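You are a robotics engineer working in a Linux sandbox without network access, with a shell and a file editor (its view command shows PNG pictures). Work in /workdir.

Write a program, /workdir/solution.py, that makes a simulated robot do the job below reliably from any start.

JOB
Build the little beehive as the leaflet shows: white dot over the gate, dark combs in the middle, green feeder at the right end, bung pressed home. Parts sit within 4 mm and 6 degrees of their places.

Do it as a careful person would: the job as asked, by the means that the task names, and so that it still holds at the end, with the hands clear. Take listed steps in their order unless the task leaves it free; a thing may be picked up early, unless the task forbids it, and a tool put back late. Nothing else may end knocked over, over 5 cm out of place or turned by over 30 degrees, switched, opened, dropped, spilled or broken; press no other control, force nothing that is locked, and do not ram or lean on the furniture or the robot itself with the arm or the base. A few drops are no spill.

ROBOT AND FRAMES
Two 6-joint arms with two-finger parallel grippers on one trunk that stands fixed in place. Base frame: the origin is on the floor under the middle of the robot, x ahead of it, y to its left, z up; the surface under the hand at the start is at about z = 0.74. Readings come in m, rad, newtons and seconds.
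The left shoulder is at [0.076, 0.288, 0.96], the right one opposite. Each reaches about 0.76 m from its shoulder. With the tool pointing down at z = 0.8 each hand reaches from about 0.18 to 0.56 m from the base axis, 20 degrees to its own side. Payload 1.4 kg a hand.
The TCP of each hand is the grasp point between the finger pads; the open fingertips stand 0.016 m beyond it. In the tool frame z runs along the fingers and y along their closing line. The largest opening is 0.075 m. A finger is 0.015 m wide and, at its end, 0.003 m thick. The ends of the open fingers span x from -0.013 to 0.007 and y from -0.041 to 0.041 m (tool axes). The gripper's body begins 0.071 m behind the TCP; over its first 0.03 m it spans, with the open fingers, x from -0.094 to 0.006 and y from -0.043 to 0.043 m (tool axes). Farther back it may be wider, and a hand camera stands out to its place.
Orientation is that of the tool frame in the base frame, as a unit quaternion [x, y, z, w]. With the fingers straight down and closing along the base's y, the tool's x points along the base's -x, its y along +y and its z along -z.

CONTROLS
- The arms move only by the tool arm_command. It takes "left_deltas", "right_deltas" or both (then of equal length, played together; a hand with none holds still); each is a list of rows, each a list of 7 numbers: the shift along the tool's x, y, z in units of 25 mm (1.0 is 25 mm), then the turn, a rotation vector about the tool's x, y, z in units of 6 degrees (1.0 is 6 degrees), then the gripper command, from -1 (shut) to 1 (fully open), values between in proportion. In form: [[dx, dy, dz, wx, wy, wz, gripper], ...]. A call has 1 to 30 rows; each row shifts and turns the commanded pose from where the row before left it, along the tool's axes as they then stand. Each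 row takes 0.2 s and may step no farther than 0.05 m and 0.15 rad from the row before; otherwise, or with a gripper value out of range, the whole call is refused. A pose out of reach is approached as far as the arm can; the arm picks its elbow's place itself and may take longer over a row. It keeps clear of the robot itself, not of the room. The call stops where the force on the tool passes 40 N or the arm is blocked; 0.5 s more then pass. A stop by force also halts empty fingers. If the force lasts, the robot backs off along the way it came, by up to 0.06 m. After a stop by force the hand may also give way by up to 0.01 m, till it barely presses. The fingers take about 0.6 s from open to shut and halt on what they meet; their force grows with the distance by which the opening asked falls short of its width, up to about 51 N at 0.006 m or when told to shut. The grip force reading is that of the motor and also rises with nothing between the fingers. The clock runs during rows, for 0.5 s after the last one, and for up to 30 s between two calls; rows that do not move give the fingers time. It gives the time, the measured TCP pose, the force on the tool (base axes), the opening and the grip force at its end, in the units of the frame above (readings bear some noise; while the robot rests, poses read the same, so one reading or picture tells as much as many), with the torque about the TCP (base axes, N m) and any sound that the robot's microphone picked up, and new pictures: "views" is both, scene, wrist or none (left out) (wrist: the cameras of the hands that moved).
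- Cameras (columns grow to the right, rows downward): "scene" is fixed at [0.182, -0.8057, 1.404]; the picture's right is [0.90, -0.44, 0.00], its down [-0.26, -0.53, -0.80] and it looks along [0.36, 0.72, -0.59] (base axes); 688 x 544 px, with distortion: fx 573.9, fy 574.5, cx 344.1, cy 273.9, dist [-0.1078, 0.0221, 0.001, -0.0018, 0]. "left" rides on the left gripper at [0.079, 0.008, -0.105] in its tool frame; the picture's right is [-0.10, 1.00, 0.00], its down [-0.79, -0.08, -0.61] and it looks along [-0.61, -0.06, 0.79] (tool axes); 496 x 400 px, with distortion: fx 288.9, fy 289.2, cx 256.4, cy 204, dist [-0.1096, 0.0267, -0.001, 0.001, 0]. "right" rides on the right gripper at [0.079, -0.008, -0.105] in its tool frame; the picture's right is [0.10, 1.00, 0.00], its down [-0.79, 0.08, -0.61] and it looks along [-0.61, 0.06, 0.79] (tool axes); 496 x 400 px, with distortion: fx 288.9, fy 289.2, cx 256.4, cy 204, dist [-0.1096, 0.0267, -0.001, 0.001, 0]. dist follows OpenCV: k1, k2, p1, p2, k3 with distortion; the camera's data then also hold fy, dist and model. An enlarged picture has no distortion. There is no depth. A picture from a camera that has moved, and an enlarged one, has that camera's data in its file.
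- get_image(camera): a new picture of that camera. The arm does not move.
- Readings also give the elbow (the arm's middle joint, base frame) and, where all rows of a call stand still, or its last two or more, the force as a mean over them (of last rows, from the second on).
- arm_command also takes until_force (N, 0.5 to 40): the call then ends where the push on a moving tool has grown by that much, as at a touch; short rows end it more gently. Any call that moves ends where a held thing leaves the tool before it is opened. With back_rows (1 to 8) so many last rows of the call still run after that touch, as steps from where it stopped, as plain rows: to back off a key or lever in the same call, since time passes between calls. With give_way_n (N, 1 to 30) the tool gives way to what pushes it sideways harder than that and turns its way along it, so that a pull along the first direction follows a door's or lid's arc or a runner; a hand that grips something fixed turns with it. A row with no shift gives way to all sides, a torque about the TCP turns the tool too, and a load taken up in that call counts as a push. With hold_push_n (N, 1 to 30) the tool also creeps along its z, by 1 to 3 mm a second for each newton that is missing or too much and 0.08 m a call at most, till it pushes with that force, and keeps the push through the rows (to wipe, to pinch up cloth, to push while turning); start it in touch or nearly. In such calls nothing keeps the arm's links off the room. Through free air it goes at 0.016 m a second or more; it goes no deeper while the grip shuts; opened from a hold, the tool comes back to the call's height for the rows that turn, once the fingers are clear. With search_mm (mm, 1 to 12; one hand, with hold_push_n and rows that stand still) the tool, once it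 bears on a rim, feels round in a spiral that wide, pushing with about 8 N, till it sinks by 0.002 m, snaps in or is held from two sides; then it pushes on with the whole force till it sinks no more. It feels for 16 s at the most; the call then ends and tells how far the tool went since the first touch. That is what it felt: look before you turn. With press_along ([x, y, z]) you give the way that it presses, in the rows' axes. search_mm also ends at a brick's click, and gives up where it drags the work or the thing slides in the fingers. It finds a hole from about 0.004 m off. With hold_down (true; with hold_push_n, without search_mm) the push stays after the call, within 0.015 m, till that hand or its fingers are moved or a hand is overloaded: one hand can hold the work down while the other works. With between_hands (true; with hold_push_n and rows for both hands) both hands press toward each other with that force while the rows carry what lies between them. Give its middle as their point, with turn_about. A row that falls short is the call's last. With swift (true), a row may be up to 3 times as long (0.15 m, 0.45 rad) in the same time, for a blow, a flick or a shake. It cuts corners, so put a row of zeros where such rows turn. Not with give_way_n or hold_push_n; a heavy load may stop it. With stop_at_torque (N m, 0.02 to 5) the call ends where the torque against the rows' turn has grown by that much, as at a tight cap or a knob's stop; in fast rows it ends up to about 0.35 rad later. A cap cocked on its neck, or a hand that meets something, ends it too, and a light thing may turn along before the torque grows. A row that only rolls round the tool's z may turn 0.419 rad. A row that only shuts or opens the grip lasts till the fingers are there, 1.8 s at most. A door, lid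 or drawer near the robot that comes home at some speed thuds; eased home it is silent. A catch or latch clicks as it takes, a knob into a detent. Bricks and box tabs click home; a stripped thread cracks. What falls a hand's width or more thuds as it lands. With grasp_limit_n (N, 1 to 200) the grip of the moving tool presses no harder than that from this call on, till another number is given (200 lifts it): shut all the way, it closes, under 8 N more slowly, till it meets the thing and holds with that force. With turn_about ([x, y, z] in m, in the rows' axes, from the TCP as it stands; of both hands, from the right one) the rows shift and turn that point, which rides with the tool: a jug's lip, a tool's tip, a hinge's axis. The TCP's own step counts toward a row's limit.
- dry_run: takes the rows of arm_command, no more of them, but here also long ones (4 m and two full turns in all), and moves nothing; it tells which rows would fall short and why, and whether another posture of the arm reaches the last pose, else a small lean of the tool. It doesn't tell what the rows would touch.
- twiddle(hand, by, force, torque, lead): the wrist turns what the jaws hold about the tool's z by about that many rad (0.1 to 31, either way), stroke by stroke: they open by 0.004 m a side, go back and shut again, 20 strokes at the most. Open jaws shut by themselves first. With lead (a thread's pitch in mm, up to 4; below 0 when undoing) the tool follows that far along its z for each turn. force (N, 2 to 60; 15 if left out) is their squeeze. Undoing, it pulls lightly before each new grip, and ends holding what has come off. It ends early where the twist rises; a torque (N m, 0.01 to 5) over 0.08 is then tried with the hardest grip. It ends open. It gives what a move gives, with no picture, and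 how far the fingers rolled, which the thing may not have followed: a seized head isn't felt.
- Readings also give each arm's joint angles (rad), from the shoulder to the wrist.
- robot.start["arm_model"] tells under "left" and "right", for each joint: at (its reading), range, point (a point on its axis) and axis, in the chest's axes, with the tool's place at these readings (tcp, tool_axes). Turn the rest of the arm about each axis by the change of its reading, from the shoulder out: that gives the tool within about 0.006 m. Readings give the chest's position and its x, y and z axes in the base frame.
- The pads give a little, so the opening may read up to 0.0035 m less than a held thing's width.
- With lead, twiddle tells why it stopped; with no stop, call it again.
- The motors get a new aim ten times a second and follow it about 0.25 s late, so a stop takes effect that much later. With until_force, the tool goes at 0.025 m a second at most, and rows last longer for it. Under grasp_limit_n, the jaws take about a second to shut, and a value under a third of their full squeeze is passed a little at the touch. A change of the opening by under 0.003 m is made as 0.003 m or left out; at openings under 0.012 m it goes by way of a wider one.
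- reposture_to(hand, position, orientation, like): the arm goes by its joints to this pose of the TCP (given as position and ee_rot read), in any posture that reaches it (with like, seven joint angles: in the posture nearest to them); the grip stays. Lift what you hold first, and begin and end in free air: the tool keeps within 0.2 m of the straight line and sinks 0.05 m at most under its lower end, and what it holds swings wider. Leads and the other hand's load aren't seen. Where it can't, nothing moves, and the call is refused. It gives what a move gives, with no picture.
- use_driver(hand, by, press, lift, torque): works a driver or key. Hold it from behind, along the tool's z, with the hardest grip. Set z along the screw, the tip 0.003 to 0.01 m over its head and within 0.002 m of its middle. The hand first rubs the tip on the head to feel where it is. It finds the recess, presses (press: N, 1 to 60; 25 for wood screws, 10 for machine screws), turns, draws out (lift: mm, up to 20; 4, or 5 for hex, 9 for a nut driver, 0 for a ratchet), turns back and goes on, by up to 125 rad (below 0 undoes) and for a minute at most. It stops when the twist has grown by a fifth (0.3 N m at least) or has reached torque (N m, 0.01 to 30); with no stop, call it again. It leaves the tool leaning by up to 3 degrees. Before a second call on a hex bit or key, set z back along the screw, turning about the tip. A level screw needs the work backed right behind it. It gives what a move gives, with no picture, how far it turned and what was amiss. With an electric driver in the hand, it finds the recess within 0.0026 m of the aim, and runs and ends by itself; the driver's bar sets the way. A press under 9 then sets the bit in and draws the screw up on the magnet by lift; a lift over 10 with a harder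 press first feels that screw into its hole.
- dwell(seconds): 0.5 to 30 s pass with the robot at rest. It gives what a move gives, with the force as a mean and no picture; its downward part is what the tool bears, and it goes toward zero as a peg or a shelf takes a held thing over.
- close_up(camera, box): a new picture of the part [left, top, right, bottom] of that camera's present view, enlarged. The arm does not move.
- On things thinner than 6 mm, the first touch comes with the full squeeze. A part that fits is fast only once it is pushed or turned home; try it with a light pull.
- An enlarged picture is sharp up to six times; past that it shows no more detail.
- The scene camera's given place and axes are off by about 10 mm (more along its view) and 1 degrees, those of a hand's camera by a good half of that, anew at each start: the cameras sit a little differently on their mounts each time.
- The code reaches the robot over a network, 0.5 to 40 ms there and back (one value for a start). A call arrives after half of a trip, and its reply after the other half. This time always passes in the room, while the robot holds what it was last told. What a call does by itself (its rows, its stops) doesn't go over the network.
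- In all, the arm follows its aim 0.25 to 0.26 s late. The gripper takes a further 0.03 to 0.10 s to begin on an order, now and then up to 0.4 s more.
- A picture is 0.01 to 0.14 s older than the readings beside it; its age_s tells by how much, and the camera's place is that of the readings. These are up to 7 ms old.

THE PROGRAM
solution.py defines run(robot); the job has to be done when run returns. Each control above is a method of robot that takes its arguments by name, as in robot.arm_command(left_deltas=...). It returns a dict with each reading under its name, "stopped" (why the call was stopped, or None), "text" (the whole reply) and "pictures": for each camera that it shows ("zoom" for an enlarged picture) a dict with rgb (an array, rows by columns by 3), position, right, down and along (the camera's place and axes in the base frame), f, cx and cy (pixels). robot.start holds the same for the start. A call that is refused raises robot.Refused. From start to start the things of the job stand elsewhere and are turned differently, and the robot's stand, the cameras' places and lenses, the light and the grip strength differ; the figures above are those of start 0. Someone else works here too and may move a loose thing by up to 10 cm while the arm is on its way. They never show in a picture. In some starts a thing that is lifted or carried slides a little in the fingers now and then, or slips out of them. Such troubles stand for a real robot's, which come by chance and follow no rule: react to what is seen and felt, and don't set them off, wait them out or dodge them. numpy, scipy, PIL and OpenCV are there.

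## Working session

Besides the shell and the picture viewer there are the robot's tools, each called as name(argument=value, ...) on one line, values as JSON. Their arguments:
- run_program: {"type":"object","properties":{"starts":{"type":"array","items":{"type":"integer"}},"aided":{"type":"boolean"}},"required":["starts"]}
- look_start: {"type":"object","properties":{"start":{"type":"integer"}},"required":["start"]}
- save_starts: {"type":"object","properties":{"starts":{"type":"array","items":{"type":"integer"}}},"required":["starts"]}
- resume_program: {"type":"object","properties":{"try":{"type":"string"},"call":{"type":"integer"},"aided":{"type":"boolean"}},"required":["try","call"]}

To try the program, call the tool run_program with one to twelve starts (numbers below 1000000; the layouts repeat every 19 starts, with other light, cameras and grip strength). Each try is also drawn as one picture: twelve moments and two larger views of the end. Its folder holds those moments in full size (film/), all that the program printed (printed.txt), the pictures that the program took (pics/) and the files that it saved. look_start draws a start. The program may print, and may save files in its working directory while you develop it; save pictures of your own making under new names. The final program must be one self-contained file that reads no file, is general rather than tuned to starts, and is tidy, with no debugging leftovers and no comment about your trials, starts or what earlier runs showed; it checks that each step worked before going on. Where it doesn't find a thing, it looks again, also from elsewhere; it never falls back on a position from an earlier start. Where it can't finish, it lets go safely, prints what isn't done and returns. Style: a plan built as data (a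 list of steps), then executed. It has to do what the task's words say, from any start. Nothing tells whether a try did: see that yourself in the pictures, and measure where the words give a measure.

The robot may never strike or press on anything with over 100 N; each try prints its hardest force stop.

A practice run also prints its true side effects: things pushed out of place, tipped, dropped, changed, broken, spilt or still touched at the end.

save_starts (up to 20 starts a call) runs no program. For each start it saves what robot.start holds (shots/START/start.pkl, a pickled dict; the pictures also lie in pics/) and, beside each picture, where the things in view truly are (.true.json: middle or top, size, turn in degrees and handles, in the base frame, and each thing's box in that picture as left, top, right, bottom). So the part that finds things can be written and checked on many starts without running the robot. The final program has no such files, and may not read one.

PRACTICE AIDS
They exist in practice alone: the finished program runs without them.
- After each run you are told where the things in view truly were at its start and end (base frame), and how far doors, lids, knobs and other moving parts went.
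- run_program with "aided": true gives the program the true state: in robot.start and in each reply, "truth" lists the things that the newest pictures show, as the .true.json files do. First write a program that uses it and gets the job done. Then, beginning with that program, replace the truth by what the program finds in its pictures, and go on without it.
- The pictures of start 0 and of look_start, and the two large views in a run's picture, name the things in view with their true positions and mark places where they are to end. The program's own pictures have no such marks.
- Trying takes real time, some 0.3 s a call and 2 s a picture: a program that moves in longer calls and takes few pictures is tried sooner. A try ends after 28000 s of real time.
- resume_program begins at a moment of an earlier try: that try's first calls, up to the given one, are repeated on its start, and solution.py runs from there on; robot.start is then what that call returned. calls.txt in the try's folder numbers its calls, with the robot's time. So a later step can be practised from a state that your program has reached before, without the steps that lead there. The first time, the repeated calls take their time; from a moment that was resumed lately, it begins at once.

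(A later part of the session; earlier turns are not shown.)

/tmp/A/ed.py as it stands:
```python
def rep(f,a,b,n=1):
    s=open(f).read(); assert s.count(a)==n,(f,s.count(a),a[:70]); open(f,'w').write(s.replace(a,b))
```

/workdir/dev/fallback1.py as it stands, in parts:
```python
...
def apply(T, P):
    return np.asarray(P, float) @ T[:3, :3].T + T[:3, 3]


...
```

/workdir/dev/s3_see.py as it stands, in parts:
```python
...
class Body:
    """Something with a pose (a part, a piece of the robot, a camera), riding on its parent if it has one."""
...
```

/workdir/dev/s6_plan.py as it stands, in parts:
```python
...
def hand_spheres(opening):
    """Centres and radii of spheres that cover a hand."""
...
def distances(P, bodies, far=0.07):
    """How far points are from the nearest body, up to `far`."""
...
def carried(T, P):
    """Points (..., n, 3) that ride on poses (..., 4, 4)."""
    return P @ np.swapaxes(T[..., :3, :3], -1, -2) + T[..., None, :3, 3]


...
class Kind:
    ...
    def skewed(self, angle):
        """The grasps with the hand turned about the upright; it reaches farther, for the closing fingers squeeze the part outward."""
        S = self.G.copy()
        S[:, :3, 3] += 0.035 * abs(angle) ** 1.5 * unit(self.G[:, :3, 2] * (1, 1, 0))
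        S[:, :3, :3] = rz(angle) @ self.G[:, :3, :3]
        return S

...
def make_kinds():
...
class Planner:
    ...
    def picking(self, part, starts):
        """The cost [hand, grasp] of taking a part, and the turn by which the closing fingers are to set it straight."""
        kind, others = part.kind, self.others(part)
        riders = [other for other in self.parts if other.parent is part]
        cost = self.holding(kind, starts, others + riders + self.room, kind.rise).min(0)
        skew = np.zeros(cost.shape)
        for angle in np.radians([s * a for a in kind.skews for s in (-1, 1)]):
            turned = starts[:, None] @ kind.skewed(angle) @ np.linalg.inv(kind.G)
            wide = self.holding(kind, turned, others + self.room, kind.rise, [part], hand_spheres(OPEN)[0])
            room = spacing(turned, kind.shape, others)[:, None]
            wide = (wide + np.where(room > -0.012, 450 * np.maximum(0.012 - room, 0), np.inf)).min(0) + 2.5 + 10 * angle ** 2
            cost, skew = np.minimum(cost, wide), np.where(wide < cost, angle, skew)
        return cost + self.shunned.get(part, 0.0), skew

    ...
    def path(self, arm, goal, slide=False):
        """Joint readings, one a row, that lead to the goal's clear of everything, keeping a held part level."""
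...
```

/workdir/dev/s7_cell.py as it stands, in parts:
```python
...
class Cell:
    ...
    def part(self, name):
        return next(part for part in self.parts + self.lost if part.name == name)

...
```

```bash
cd /workdir/dev; cat > /tmp/e1.py <<'EOF'
from ed import rep
rep('s6_plan.py', """        skew = np.zeros(cost.shape)
""", """        faces = carried(part.T @ kind.G, kind.opening[:, None, None] * [(0, -0.5, 0), (0, 0.5, 0)])
        cost, skew = cost + np.where(distances(faces, riders).min(1) < 0.005, np.inf, 0), np.zeros(cost.shape)
""")
EOF
PYTHONPATH=.:$PYTHONPATH python3 /tmp/e1.py; cat lg.sh; cat sr.py; cat st.py; ls /workdir/runs/049_start2144 | head -50; cat lab.py
```

```text
#!/bin/bash
# usage: lg.sh run [from] [to]  -- short log
f=$(ls -d /workdir/runs/$1* | head -1)/log.txt
awk -v a=${2:-0} -v b=${3:-99999} '{n=substr($1,2)+0; if(n>=a && n<=b) print}' $f | grep -v "^\[[0-9 s]*\]   o" | grep -v "candidate\|tried\|sides\|best of\|^ \[\|] frames\| down \| pressed \| gap \|REPLY .'stop" | cut -c1-150
# sheet of overlays, brightened: run "[n,..]" cols w [raw]
import sys,cv2,glob,numpy as np
sys.path.insert(0,'/workdir/dev')
from sheet import sheet
run=sys.argv[1]; idx=eval(sys.argv[2]); cols=int(sys.argv[3]); w=int(sys.argv[4]); k='r' if len(sys.argv)>5 else 'o'
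run=glob.glob(f'/workdir/runs/{run}*')[0]
g=lambda im:(255*(im/255.)**0.55).astype('uint8')
sheet([(i,g(cv2.imread(f'{run}/{k}{i:03d}.jpg'))[...,::-1]) for i in idx if glob.glob(f'{run}/o{i:03d}.jpg')],'/tmp/s.png',cols,w)
# per part: calls, aims, dips, mishaps
import sys,glob,re
for d in sorted(sum([glob.glob('/workdir/runs/'+a+'*') for a in sys.argv[1:]],[])):
    rows=[]; o=''
    for l in open(d+'/log.txt',errors='ignore'):
        m=re.match(r'\[(\d+) (\d+)s \d+\] (\S+) ?(.*)',l)
        if not m:
            if 'Error' in l: o+=' '+l.strip()
            continue
        n,t,tag,rest=m.groups()
        if tag=='ROUTE': rows.append([rest[:4],int(n),0,0,'',re.sub(r'\[[^]]*\]|\([^)]*\)| [\d.]+$','',rest.split(') ',1)[1]).strip()])
        elif rows and tag=='aimed': rows[-1][2]+=1
        elif rows and tag=='dipped': rows[-1][3]+=1
        elif rows and tag=='MISHAP': rows[-1][4]+=' !'+rest[:60]
        elif tag=='END': o+=f' END {n} calls {t}s '+rest
    print(d.split('/')[-1],o); print('   ','; '.join(f'{r[1]} {r[0]} {r[5]} a{r[2]}d{r[3]}{r[4]}' for r in rows))
calls.txt
film
film.png
log.pkl
log.txt
o000.jpg
o001.jpg
o002.jpg
o003.jpg
o004.jpg
o005.jpg
o006.jpg
o007.jpg
o008.jpg
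o009.jpg
o010.jpg
o011.jpg
o012.jpg
o013.jpg
o014.jpg
o015.jpg
o016.jpg
o017.jpg
o018.jpg
o019.jpg
o020.jpg
o021.jpg
o022.jpg
o023.jpg
o024.jpg
o025.jpg
o026.jpg
o027.jpg
o028.jpg
o029.jpg
o030.jpg
o031.jpg
o032.jpg
o033.jpg
o034.jpg
o035.jpg
o036.jpg
o037.jpg
o038.jpg
o039.jpg
o040.jpg
o041.jpg
o042.jpg
o043.jpg
o044.jpg
# development harness
from s8_job import *
from dv import overlay, wire
import pickle, time, traceback
np.set_printoptions(precision=1,suppress=True,linewidth=200)
MM=np.array([1e3,1e3,1e3,57.3,57.3,57.3])
NM={'hive floor':'floor','hive box':'box','crown board':'crown board','hive roof':'roof','cork bung':'bung','entrance gate':'gate','gate block':'gate block','frame rack':'rack','foundation frame':'foundation','comb frame':'comb','frame feeder':'feeder','leaflet':'leaflet'}
def fm(T): return f'({T[0,3]*1000:.0f},{T[1,3]*1000:.0f},{T[2,3]*1000:.0f},{math.degrees(yaw_of(T)):.0f})'
def show(part,r):
    if r is None: return 'NONE'
    k=part.kind; o=''
    def gr(h,g): return f"{h[0]}{math.degrees(math.acos(-k.G[g][2,2])):.0f}{'s' if k.slide[g] else ''}{np.round(k.G[g][:2,3]*1e3).astype(int)}"
    for m in r:
        if m[0]=='take': o+=gr(m[1],m[2])+(f'~{math.degrees(m[3]):.0f}' if m[3] else '')
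        if m[0]=='put': o+='>'+fm(m[1])
        if m[0]=='pass': o+='='+fm(m[1])+gr(m[2],m[3])
    return o
class Tap:
    """records all calls"""
    def __init__(s,robot): s.r=robot; s.start=robot.start; s.Refused=robot.Refused; s.log=[]; s.n=0; s.truth={}; s.time=0; s.spent=0
    def __getattr__(s,name):
        def f(**k):
            t=time.time(); r=getattr(s.r,name)(**k); s.n+=1; s.time=r.get('time_s',s.time); s.spent+=time.time()-t
            s.log.append((name,k,{a:b for a,b in r.items() if a!='pictures'}))
            odd={a:b for a,b in r.items() if not a.startswith(('left','right','chest','time','truth','text','pictures','taken')) and 'times;' not in a and not a.startswith('stop') and b}
            if odd: s.say('REPLY',odd)
            if r.get('truth'): s.truth=r['truth']
            return r
        return f
class Lab(Builder):
    short=False
    def __init__(s,robot):
        s.f=open('log.txt','w'); s.n=0; s.t0=time.time(); s.tap=Tap(robot); s.tap.say=s.say; super().__init__(s.tap,leaflet_steps())
    def say(s,*a): print(f'[{s.tap.n} {s.tap.time:.0f}s {time.time()-s.t0:.0f}]',*a,file=s.f,flush=True)
    def note(s,tag,*w):
        if tag=='fit':
            F,views,rated,bad=w
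            s.snaps=getattr(s,'snaps',[])+[(s.n+k,v.camera.T,v.camera.name,v.f,v.c,v.dist,[(p.name,p.T) for p in s.parts+s.robot_bodies()]) for k,v in enumerate(views)]
            for v in views: cv2.imwrite(f'r{s.n:03d}.jpg',v.rgb[...,::-1],[1,95]); cv2.imwrite(f'o{s.n:03d}.jpg',overlay(v,F.edges)[...,::-1]); s.n+=1
            moved=[f'{b.name[:4]}{twist(st,b.local)*MM}' for b,st in zip(F.free,F.start) if gap(st,b.local)[0]>.002 or gap(st,b.local)[1]>.025]
            s.say(f'  o{s.n-len(views)}',' '.join(f'{p.name[:3]}:{q:.1f}/{n}/{l:.1f}' for p,(q,n,l) in rated.items() if n>=10 and (l<.45 or isinstance(p.parent,Arm))),*moved,'BAD' if bad else '',*[p.name for p in bad])
        elif tag=='calibrated':
            s.say('FOUND',s.report(s.tap.start.get('truth',[])),'scene',twist(camera_pose(s.tap.start['pictures']['scene']),s.scene.T)*MM)
            if s.short: raise SystemError
        elif tag in('candidate','tried'): s.say(tag,w[0].name,fm(w[0].T),*[f'{x:.2f}' for x in w[1:]])
        elif tag=='route': s.say('ROUTE',w[0].name,fm(w[0].T),show(*w),f'{s.planner.last:.1f}')
        elif len(w)>2 and isinstance(w[-1],Part):
            s.say(tag,*[x*MM if np.shape(x)==(6,) else x for x in w[:-2]],'| err',s.err(*w[-2:]))
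        else: s.say(tag,*[x*MM if isinstance(x,np.ndarray) and x.shape==(6,) else x for x in w])
    def true(s,p):
        c=apply(p.T,p.shape.centre); T=[t for t in s.tap.truth if NM.get(t['name'])==p.name]
        return min(T,key=lambda t:np.linalg.norm(t['centre']-c)) if T else None
    def err(s,p,o):
        a,b=s.true(p),s.true(o)
        if not a or not b: return ''
        d=(apply(p.T,p.shape.centre)-apply(o.T,o.shape.centre))-(np.array(a['centre'])-b['centre'])
        return f"{d@o.T[:3,:3]*1e3} t{a['tilt']}"
    def keep(s):
        d={k:v for k,v in s.__dict__.items() if k not in('f','tap','robot','t0','last','n')}; d['snaps']=[]
        for a in s.arms.values(): a.robot=a.on_reply=None
        pickle.dump(d,open(f'state{s.tap.n}.pkl','wb'))
        for a in s.arms.values(): a.robot,a.on_reply=s.tap,s.on_reply
    @classmethod
    def restore(cls,robot,path):
        s=cls.__new__(cls); s.__dict__.update(pickle.load(open(path,'rb'))); s.f=open('log.txt','w'); s.n=0; s.t0=time.time(); s.robot=s.tap=Tap(robot); s.tap.say=s.say; s.tap.n=int(path.split('state')[-1][:-4])
        for a in s.arms.values(): a.robot,a.on_reply=s.tap,s.on_reply
        for a in s.arms.values(): a.servo.restart(a.q)
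        s.kinds=make_kinds(); s.planner.shunned={}; s.planner.daring=False
        for h,a in s.arms.items():
            a.shape=palm_shape(); a.camera.shape=a.camera.shape or camera_shape(pose((.0795,SIDE[h]*.008,-.1046),a.camera.local[:3,:3]),a.camera.local)
        for p in s.parts+s.lost:
            p.kind=s.kinds[p.name]; p.shape=p.kind.shape
            for k,v in Part(p.name,p.kind,p.T).__dict__.items(): p.__dict__.setdefault(k,v)
        for old,new in zip(s.steps[::-1],leaflet_steps()[::-1]):
            old.__dict__.update({k:v for k,v in new.__dict__.items() if k not in('part','rounds','failures','accepted','tries','aim_off') or k not in old.__dict__})
        return s
    def from_truth(s):
        for arm in s.arms.values(): s.park(arm)
        v=View(s.picture('scene'),s.scene); T=list(s.tap.truth); have={t['name'] for t in T}; T+=[t for t in s.tap.start['truth'] if t['name'] not in have]
        s.say([t['name'] for t in T])
        for t in sorted(T,key=lambda t:t['name'] not in('frame rack','gate block')):
            if t['name'] in NM:
                n=NM[t['name']]; s.add(n,flat(*t['centre'][:2],t['foot_top_z'][0],math.radians(t['yaw'])),FLAT,s.part('rack') if n in('comb','foundation','feeder') else s.part('gate block') if n=='gate' else None)
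        if not any(p.name=='leaflet' for p in s.parts):
            c=Colours(v,s.robot_bodies()).candidates(s.kinds['leaflet'].shape,pose((0,0,.74)),1,np.array([.85,.05]),(.25,.4)); s.add('leaflet',c[0][1],FLAT*400)
        s.say([p.name for p in s.parts]); s.fit([v]); s.planner.map_table()
    def report(s,truth):
        o=''
        for p in s.parts:
            T=[t for t in truth if NM.get(t['name'])==p.name]
            if T and p.name!='leaflet':
                c=apply(p.T,p.shape.centre); t=min(T,key=lambda t:np.linalg.norm(t['centre']-c))
                o+=f" {p.name[:3]} {np.linalg.norm(c-t['centre'])*1e3:.0f},{math.degrees(wrap(yaw_of(p.T)-math.radians(t['yaw']),2*math.pi/p.kind.turns)):.0f}"+(f'[{p.sureness:.0f}]' if p.sureness<1e9 else '')
        return o+' LOST '*bool(s.lost)+' '.join(p.name for p in s.lost)
    def save(s):
        s.say('robot calls took',round(s.tap.spent)); pickle.dump((s.tap.start,[(n,k,{a:b for a,b in r.items() if a!='pictures'}) for n,k,r in s.tap.log]),open('log.pkl','wb')); pickle.dump(s.snaps,open('snaps.pkl','wb'))
def go(robot,state=None,cls=None):
    cls=cls or Lab
    c=cls.restore(robot,state) if state else cls(robot)
    try:
        c.build(); c.finish(); c.say('END',[s.name for s in c.steps if not c.done(s)])
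    except Exception: c.say(traceback.format_exc())
    finally: c.save()
```

```bash
cd /workdir/dev; ./lg.sh 049_start2144 600 800 | head -70; ls /workdir/runs/049_start2144/state*; grep -n "  o28[0-9]\|  o29[0-9]" /workdir/runs/049_start2144/log.txt | cut -c1-60
```

```text
[600 1313s 1686] left [ 0.1 -0.1  0.5  0.4  0.4  0. ] | err [-0.2  0.   0. ] t0
[605 1320s 1693] over 0.3817012192242754 [-0.4 -0.6 -7.  -0.9 -0.6 -0. ]
[606 1322s 1694] touch [-1.6 -0.4 -1.4 -1.  -0.6 -0.1] | err [-0.2 -0.  -0.1] t0
[607 1325s 1697] REPLY {'heard': 'snap'}
[607 1325s 1697] MISHAP stopped in row 14 (left hand): the arm was blocked (hand on something outside); the commanded pose is now the measured one
[610 1329s 1702] ROUTE roof (756,-341,739,97) r70[39  0]~50>(667,14,856,-111) 17.4
[622 1366s 1720] at grasp [-0.3  0.7 -1.7 -0.1 -0.2  0.2]
[623 1368s 1722] MISHAP the fingers missed the roof
[627 1374s 1726] stray roof
[644 1432s 1758] ROUTE roof (763,-354,740,107) r70[39  0]~50>(667,14,856,-111) 19.8
[654 1456s 1771] at grasp [ 0.1  0.3 -1.5  0.1 -0.4  0.1]
[655 1457s 1772] MISHAP the fingers missed the roof
[659 1463s 1776] stray roof
[677 1525s 1811] ROUTE roof (774,-367,740,118) r70[39  0]~28>(667,14,856,-111) 17.6
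[690 1554s 1828] at grasp [ -8.7   1.  -26.9   0.7   1.8   1.1]
[690 1554s 1828] MISHAP the fingers did not get to the roof
[692 1556s 1831] stray roof
[711 1622s 1871] ROUTE roof (781,-368,740,116) r70[39  0]~28>(667,14,856,-111) 21.0
[723 1649s 1888] at grasp [ -7.9   0.9 -29.9   0.2   3.6  -0.3]
[723 1649s 1888] MISHAP the fingers did not get to the roof
[741 1714s 1930] ROUTE roof (789,-370,740,115) r70[39  0]~50>(667,14,856,-111) 27.8
[751 1739s 1948] at grasp [-0.1  0.3 -1.4  0.1 -0.2 -0.1]
[752 1740s 1949] MISHAP the fingers missed the roof
[771 1807s 1992] ROUTE roof (802,-384,740,126) r70[39  0]~28>(667,14,856,-111) 26.2
[783 1834s 2010] at grasp [ -6.6   1.4 -26.3   0.4   1.5  -0.7]
[783 1834s 2010] MISHAP the fingers did not get to the roof
/workdir/runs/049_start2144/state133.pkl
/workdir/runs/049_start2144/state150.pkl
/workdir/runs/049_start2144/state164.pkl
/workdir/runs/049_start2144/state178.pkl
/workdir/runs/049_start2144/state192.pkl
/workdir/runs/049_start2144/state212.pkl
/workdir/runs/049_start2144/state213.pkl
/workdir/runs/049_start2144/state235.pkl
/workdir/runs/049_start2144/state267.pkl
/workdir/runs/049_start2144/state31.pkl
/workdir/runs/049_start2144/state321.pkl
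/workdir/runs/049_start2144/state355.pkl
/workdir/runs/049_start2144/state411.pkl
/workdir/runs/049_start2144/state469.pkl
/workdir/runs/049_start2144/state503.pkl
/workdir/runs/049_start2144/state53.pkl
/workdir/runs/049_start2144/state54.pkl
/workdir/runs/049_start2144/state541.pkl
/workdir/runs/049_start2144/state571.pkl
/workdir/runs/049_start2144/state601.pkl
/workdir/runs/049_start2144/state610.pkl
/workdir/runs/049_start2144/state629.pkl
/workdir/runs/049_start2144/state661.pkl
/workdir/runs/049_start2144/state694.pkl
/workdir/runs/049_start2144/state725.pkl
/workdir/runs/049_start2144/state756.pkl
/workdir/runs/049_start2144/state76.pkl
/workdir/runs/049_start2144/state785.pkl
/workdir/runs/049_start2144/state817.pkl
/workdir/runs/049_start2144/state831.pkl
/workdir/runs/049_start2144/state85.pkl
/workdir/runs/049_start2144/state86.pkl
381:[659 1463s 1776]   o281 roo:0.6/90/0.1 roof[ 3.  -4.6 -2
383:[660 1463s 1777]   o282  
387:[661 1463s 1779]   o283  
388:[669 1493s 1793]   o284  
391:[675 1516s 1806]   o286  
393:[681 1540s 1819]   o288  
394:[683 1540s 1821]   o289  
397:[692 1556s 1831]   o291 roo:0.1/129/0.1 BAD roof
398:[692 1556s 1831]   o292  
400:[693 1556s 1833]   o293  
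404:[694 1556s 1835]   o294  
405:[702 1588s 1851]   o295  
408:[709 1612s 1865]   o297  
410:[715 1637s 1879]   o299  
```

```bash
cd /workdir/dev; ./lg.sh 049_start2144 784 900 | head -70; python3 sr.py 049_start2144 "[288,289,290,291,292,293]" 3 620
```

```text
[801 1899s 2049] ROUTE roof (808,-385,740,125) r70[39  0]~50>(667,14,856,-111) 34.6
[812 1925s 2066] at grasp [ 0.9  1.   0.7 -0.3 -0.  -0.4]
[813 1927s 2067] MISHAP stopped in row 3 (right hand): the held thing left the tool; the commanded pose is now the measured one
[824 1962s 2095] MISHAP the roof is not where it was
[843 2021s 2147] ROUTE roof (842,-390,740,-6) r70[-39   0]>(667,14,856,69) 12.1
[852 2044s 2165] at grasp [ 0.7 -0.9 -1.7  0.1 -0.5 -0. ]
[867 2074s 2205] aimed [0.7] [ 0.2 -0.8  7.9  0.2  0.1 -0. ] | err [-1.3  0.1 -3.2] t0
[868 2076s 2207] dipped [ -1.2   1.1 -10.4   1.4   1.1  -0. ] | err [-1.   0.2 -3.5] t2
[873 2082s 2217] aimed [0.8] [ 0.8 -0.9  7.3  0.3  0.5  0.4] | err [-2.2  0.3 -1.1] t1
[875 2082s 2220] aimed [0.9] [-0.  -0.9  6.6  0.4  0.7  0.3] | err [-1.5  0.4 -1.9] t1
[876 2084s 2222] dipped [ 0.2 -0.5 -1.9  0.7  0.9  0.4] | err [-1.5 -0.6 -4.4] t1
[881 2090s 2232] left [-0.9 -1.3  0.1  0.  -0.1  0.1] | err [ 0.3 -0.3 -0.4] t0
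[885 2106s 2245] END []
[885 2106s 2245] robot calls took 1694
```

View /tmp/s.png

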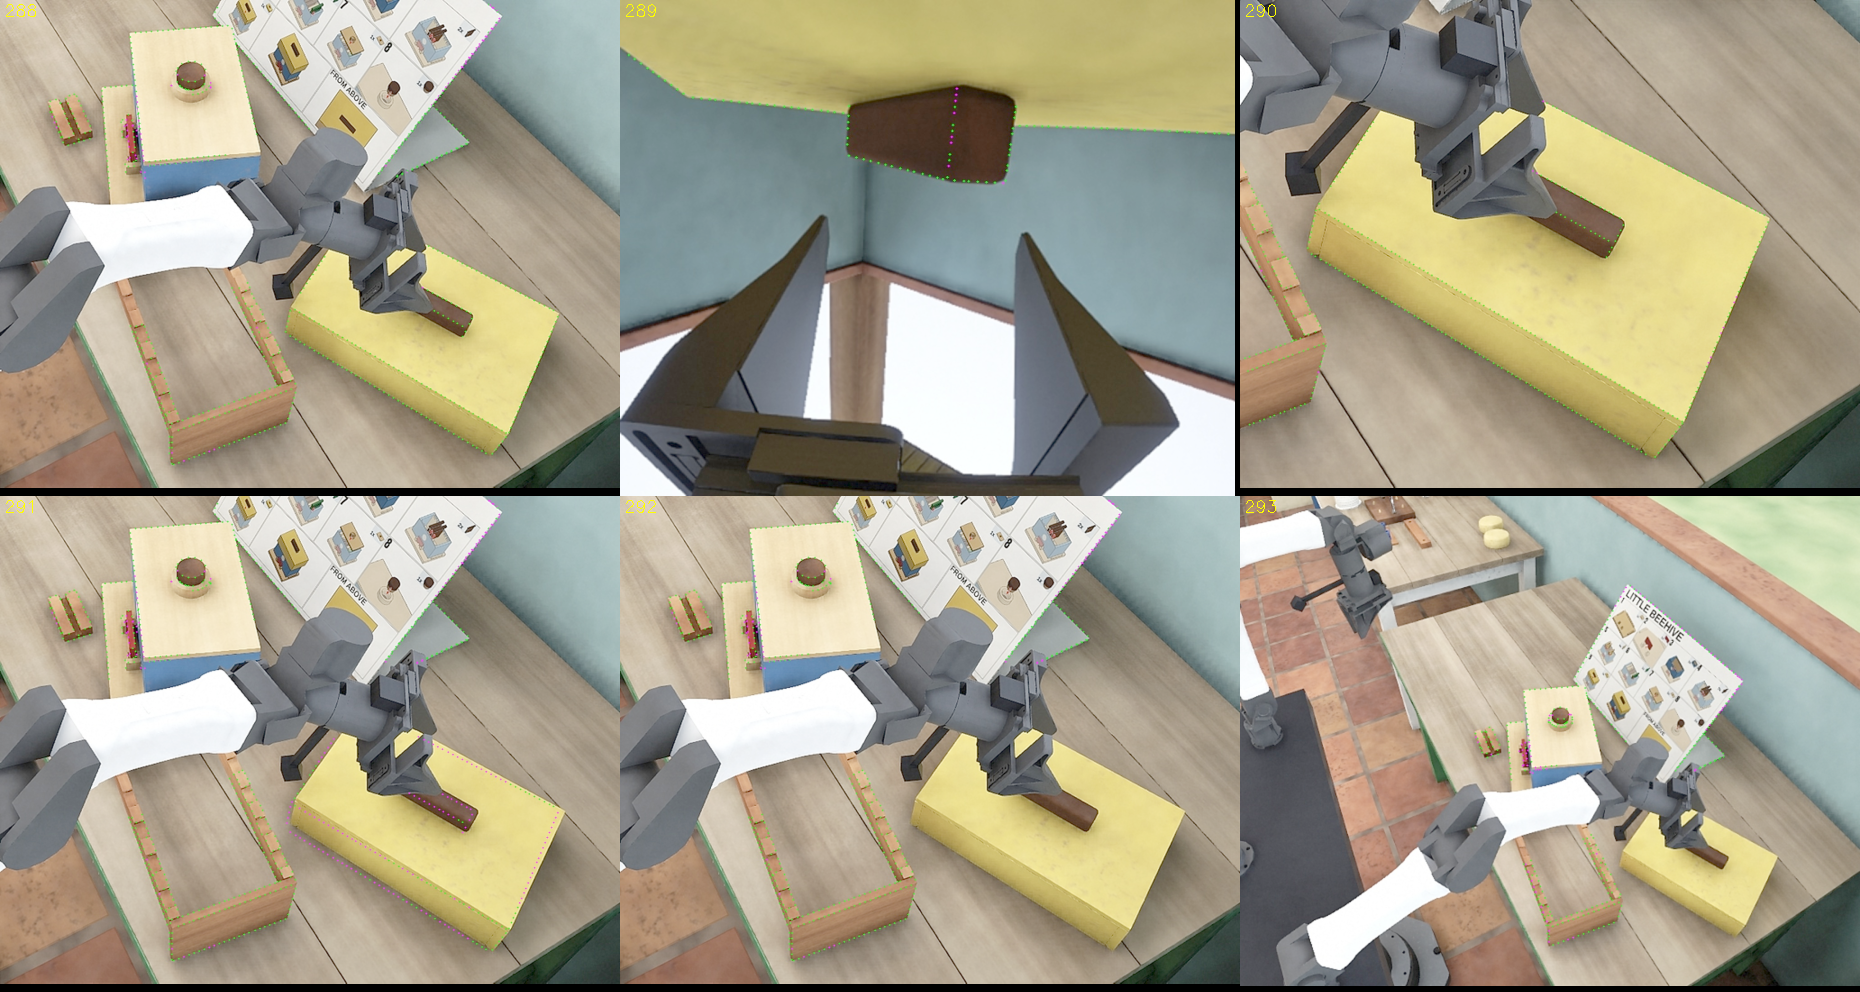

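```bash
cd /workdir/dev; export OMP_NUM_THREADS=1 OPENBLAS_NUM_THREADS=1; for d in /workdir/runs/0[234]*; do if grep -q "ROUTE roof.*~" $d/log.txt 2>/dev/null; then s=${d##*start}; echo "$(basename $d) L$((s%19)):"; grep "ROUTE roof\|MISHAP\|\] gap" $d/log.txt | awk '/ROUTE roof/{on=1} on' | sed 's/^\[[^]]*\] //; s/ROUTE roof//; s/>.*//; s/MISHAP/!/' | cut -c1-40 | tr '\n' ';' | cut -c1-420; echo; fi; done
cat > /tmp/c1.py <<'EOF'
import sys; sys.path.insert(0,'/workdir/dev')
from s8_job import *
k=make_kinds()['roof']; body=Body('',k.shape,np.eye(4))
S=hand_spheres(OPEN)
for g in range(len(k.G)):
    lean=round(math.degrees(math.acos(-k.G[g][2,2])))
    if lean>=54 and k.G[g][0,2]<0 and k.G[g][0,3]>0.02:
        row=[]
        for a in (0,15,28,40,50,60):
            P=apply(k.skewed(math.radians(a))[g],S[0])
            d=np.min([distances(P+UP*h,[body]) for h in (0,.02,.035)],0)-S[1]
            row.append((round(d[~FINGERS].min()*1e3),round(d[FINGERS].min()*1e3)))
        print(lean,np.round(k.G[g][:3,3]*1e3),k.slide[g],round(k.cost[g],1),row)
EOF
python3 /tmp/c1.py
```

```text
020_start44 L6:
 (606,-271,739,101) r45[32  0]~15=(350,-;gap 0.0218;gap 0.0218; (625,11,855,-80) l70[-32   0];gap 0.0218; (624,11,855,-80) l70[-32   0];gap 0.0218;

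020_start55 L17:
 (698,-337,739,80) r70[-32   0]~-28=(350;! the fingers did not get to the roof; (698,-337,739,80) r54[-16   0]~-40=(350;gap 0.0219;gap 0.0219;

021_start57 L0:
 (613,-348,739,98) r70[32  0]~15;gap 0.0218;

021_start59 L2:
 (624,-290,739,86) r54[-32   0]~-40;gap 0.0218; (548,-14,856,-17) l45[0 0];gap 0.0218;

023_start64 L7:
 (658,-129,739,103) l70[32  0]~15;gap 0.0218;! stopped in row 8 (left hand): the held; (658,-127,740,117) l70[32  0];gap 0.0218;

023_start67 L10:
 (591,-153,739,81) l70[32  0]~28;gap 0.0218;! the roof does not go in; (501,161,943,109) ; (505,161,857,108) l35[0 0];gap 0.0218;

023_start92 L16:
 (752,-341,739,97) r70[32  0]~50=(350,-6;gap 0.0217;gap 0.0217;

029_start68 L11:
 (611,-285,739,102) r62[16  0]~15;gap 0.0218;

029_start70 L13:
 (713,-421,739,56) r70[-32   0]~-15;gap 0.0218;

029_start72 L15:
 (665,-246,739,94) r70[-32   0]~-28;gap 0.0218;

030_start145 L12:
 (740,-389,739,123) r70[32  0]~15=(350,-;gap 0.0217;gap 0.0217;

030_start71 L14:
 (572,-275,739,91) r62[16  0]~15;gap 0.0218;

030_start75 L18:
 (640,-396,739,95) r70[32  0]~15;gap 0.0218;

032_start1005 L17:
 (704,-337,739,80) r54[-16   0]~-50=(350;gap 0.0219;gap 0.0219;

032_start1011 L4:
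 (705,-338,739,90) r62[32  0]~40=(350,-6;gap 0.0218;gap 0.0218; (582,24,857,-62) l54[-16   0];gap 0.0218;

032_start1013 L6:
 (603,-272,739,101) r54[32  0]~15=(350,-;gap 0.0218;gap 0.0218;

033_start2001 L6:
 (602,-274,739,101) r45[-32   0]~-40=(35;gap 0.0253;! stopped in row 3 (right hand): the hel; (603,-356,740,93) r62[32  0]~15=(350,-6;gap 0.0218;gap 0.0218;

033_start2002 L7:
 (655,-131,739,103) l70[32  0]~15;gap 0.0218;

033_start2011 L16:
 (752,-343,739,96) r70[32  0]~50;gap 0.0;! the fingers missed the roof; (752,-343,739,96) r70[32  0]~50;gap 0.0;! the fingers missed the roof; (789,-364,741,110) r70[32  0]~50;gap 0.0;! the fingers missed the roof; (825,-380,743,120) NONE 26.3;! the roof is out of reach; (825,-380,743,120) NONE 26.3;! the roof is out of reach; (825,-380,743,120) NONE 26.3;! the roof is out of reach; (825,-380,743,120) NONE 26.3;! the

034_start2011 L16:
 (752,-343,739,96) r70[39  0]~50;gap 0.0217;

037_start2011 L16:
 (752,-343,739,96) r70[39  0]~50;gap 0.0217;! the roof has to be taken anew; (784,-361,741,146) r70[39  0];gap 0.0217;! stopped in row 30 (right hand): the ar; (727,-97,924,-143) ; (803,-268,740,179) r70[39  0];gap 0.0217; (675,18,857,-114) r70[39  0];gap 0.0217;

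038_start2011 L16:
 (752,-343,739,96) r70[39  0]~50;gap 0.0217;

039_start2109 L0:
 (608,-344,739,98) r70[39  0]~15;gap 0.0218;

039_start2111 L2:
 (619,-285,739,86) r54[30  0]~40;gap 0.0218; (624,-296,809,124) ;! the box is not where it was; (545,-22,939,165) ;! the roof cannot be brought over its pl; (539,-13,935,164) =(350,-60,920,-100)l4;gap 0.0218;

042_start2111 L2:
 (618,-285,739,86) r54[-39   0]~-40;gap 0.0218; (624,-286,805,46) ;! out of reach; (552,0,940,82) =(350,-60,920,80)l70[30 ;gap 0.0218;! out of reach; (547,16,935,85) =(350,-60,920,80)r62[-3;gap 0.0218;

042_start2113 L4:
 (708,-337,739,90) r54[30  0]~50=(350,-6;gap 0.0217; (706,-345,792,140) =(350,-60,920,-100)l;gap 0.0217;

042_start2115 L6:
 (609,-271,739,102) r54[39  0]~15=(350,-;gap 0.0218;gap 0.0218; (631,19,855,-75) l70[-30   0];gap 0.0218;

042_start2122 L13:
 (716,-418,739,56) r70[-30   0]~-15;gap 0.0217;

042_start2125 L16:
 (755,-343,739,97) r70[39  0]~50;gap 0.0509;! the fingers missed the roof; (759,-357,740,107) r70[39  0]~28;gap 0.0219;

043_start2126 L17:
 (698,-339,739,80) r62[30  0]~50=(350,-6;gap 0.0;! the fingers missed the roof; (720,-349,739,92) r70[39  0]~50=(350,-6;gap 0.0218;! the fingers did not get to the roof; (352,-77,911,-102) =(350,-60,920,-100)l;! the fingers did not get to the roof; (351,-61,916,-100) =(350,-60,920,-100)l;! the fingers did not get to the roof; (350,-61,917,-100) =(350,-60,920,-100)l;! the fingers did not get to the roof; (350,-61,918,

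043_start2127 L18:
 (644,-387,739,95) r70[39  0]~15;gap 0.0218;

043_start2128 L0:
 (608,-343,739,99) r62[39  0]~15=(350,-6;gap 0.0219;gap 0.0219;

043_start2129 L1:
 (587,-343,739,101) r54[30  0]~28;gap 0.0218;

043_start2130 L2:
 (616,-288,739,86) r54[-39   0]~-28;gap 0.0219; (624,-288,807,59) ;

044_start2126 L17:
 (699,-338,739,80) r62[30  0]~50=(350,-6;gap 0.0;! the fingers missed the roof; (722,-349,739,92) r70[39  0]~50=(350,-6;gap 0.0496;! the fingers missed the roof; (727,-362,740,103) r70[39  0]~28=(350,-;gap 0.0218; (733,-364,803,130) =(350,-60,920,-100)l;gap 0.0218;

045_start2134 L6:
 (602,-269,739,102) r54[39  0]~15=(350,-;gap 0.0218;gap 0.0218;

046_start2132 L4:
 (703,-334,739,90) r54[30  0]~50=(350,-6;gap 0.0;! the fingers missed the roof; (726,-337,740,109) r70[39  0]~28=(350,-;gap 0.0218;gap 0.0218;

049_start2139 L11:
 (609,-285,739,102) r62[30  0]~15;gap 0.0219;

049_start2141 L13:
 (716,-420,739,56) r70[-30   0]~-15;gap 0.0217; (558,-72,856,75) r54[-16   0];gap 0.0217;

049_start2142 L14:
 (571,-274,739,92) r62[30  0]~15;gap 0.0218;

049_start2143 L15:
 (662,-236,739,93) r70[-39   0]~-28;gap 0.0216; (526,68,855,90) r70[-30   0];gap 0.0216;

049_start2144 L16:
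 (756,-341,739,97) r70[39  0]~50;gap 0.051;! the fingers missed the roof; (763,-354,740,107) r70[39  0]~50;gap 0.0481;! the fingers missed the roof; (774,-367,740,118) r70[39  0]~28;! the fingers did not get to the roof; (781,-368,740,116) r70[39  0]~28;! the fingers did not get to the roof; (789,-370,740,115) r70[39  0]~50;gap 0.0476;! the fingers missed the roof; (802,-384,740,126) r70[39  0]~28;! the fingers did n

54 [30.  0. 85.] False 2.3 [(28, 6), (16, 6), (5, 6), (2, 5), (6, 3), (14, -4)]
62 [30.  0. 85.] False 2.7 [(18, 7), (10, 7), (-7, 7), (-13, 5), (2, 1), (8, -4)]
70 [30.  0. 85.] False 3.1 [(16, 9), (7, 9), (-12, 9), (-19, 6), (-2, 0), (2, -4)]
54 [39.  0. 85.] False 3.0 [(28, 6), (25, 6), (6, 6), (2, 6), (6, 3), (14, -4)]
62 [39.  0. 85.] False 3.4 [(27, 7), (17, 7), (2, 7), (-9, 7), (2, 3), (8, -4)]
70 [39.  0. 85.] False 3.8 [(18, 9), (16, 9), (-3, 9), (-13, 9), (-2, 2), (9, -5)]
54 [24.  0. 93.] True 1.3 [(22, 14), (14, 14), (10, 13), (10, 10), (12, 3), (19, 1)]
62 [24.  0. 93.] True 1.7 [(18, 15), (8, 15), (-5, 11), (-9, 9), (2, 3), (16, 1)]
70 [24.  0. 93.] True 2.5 [(10, 17), (1, 17), (-18, 10), (-19, 5), (-2, 2), (10, -1)]
```

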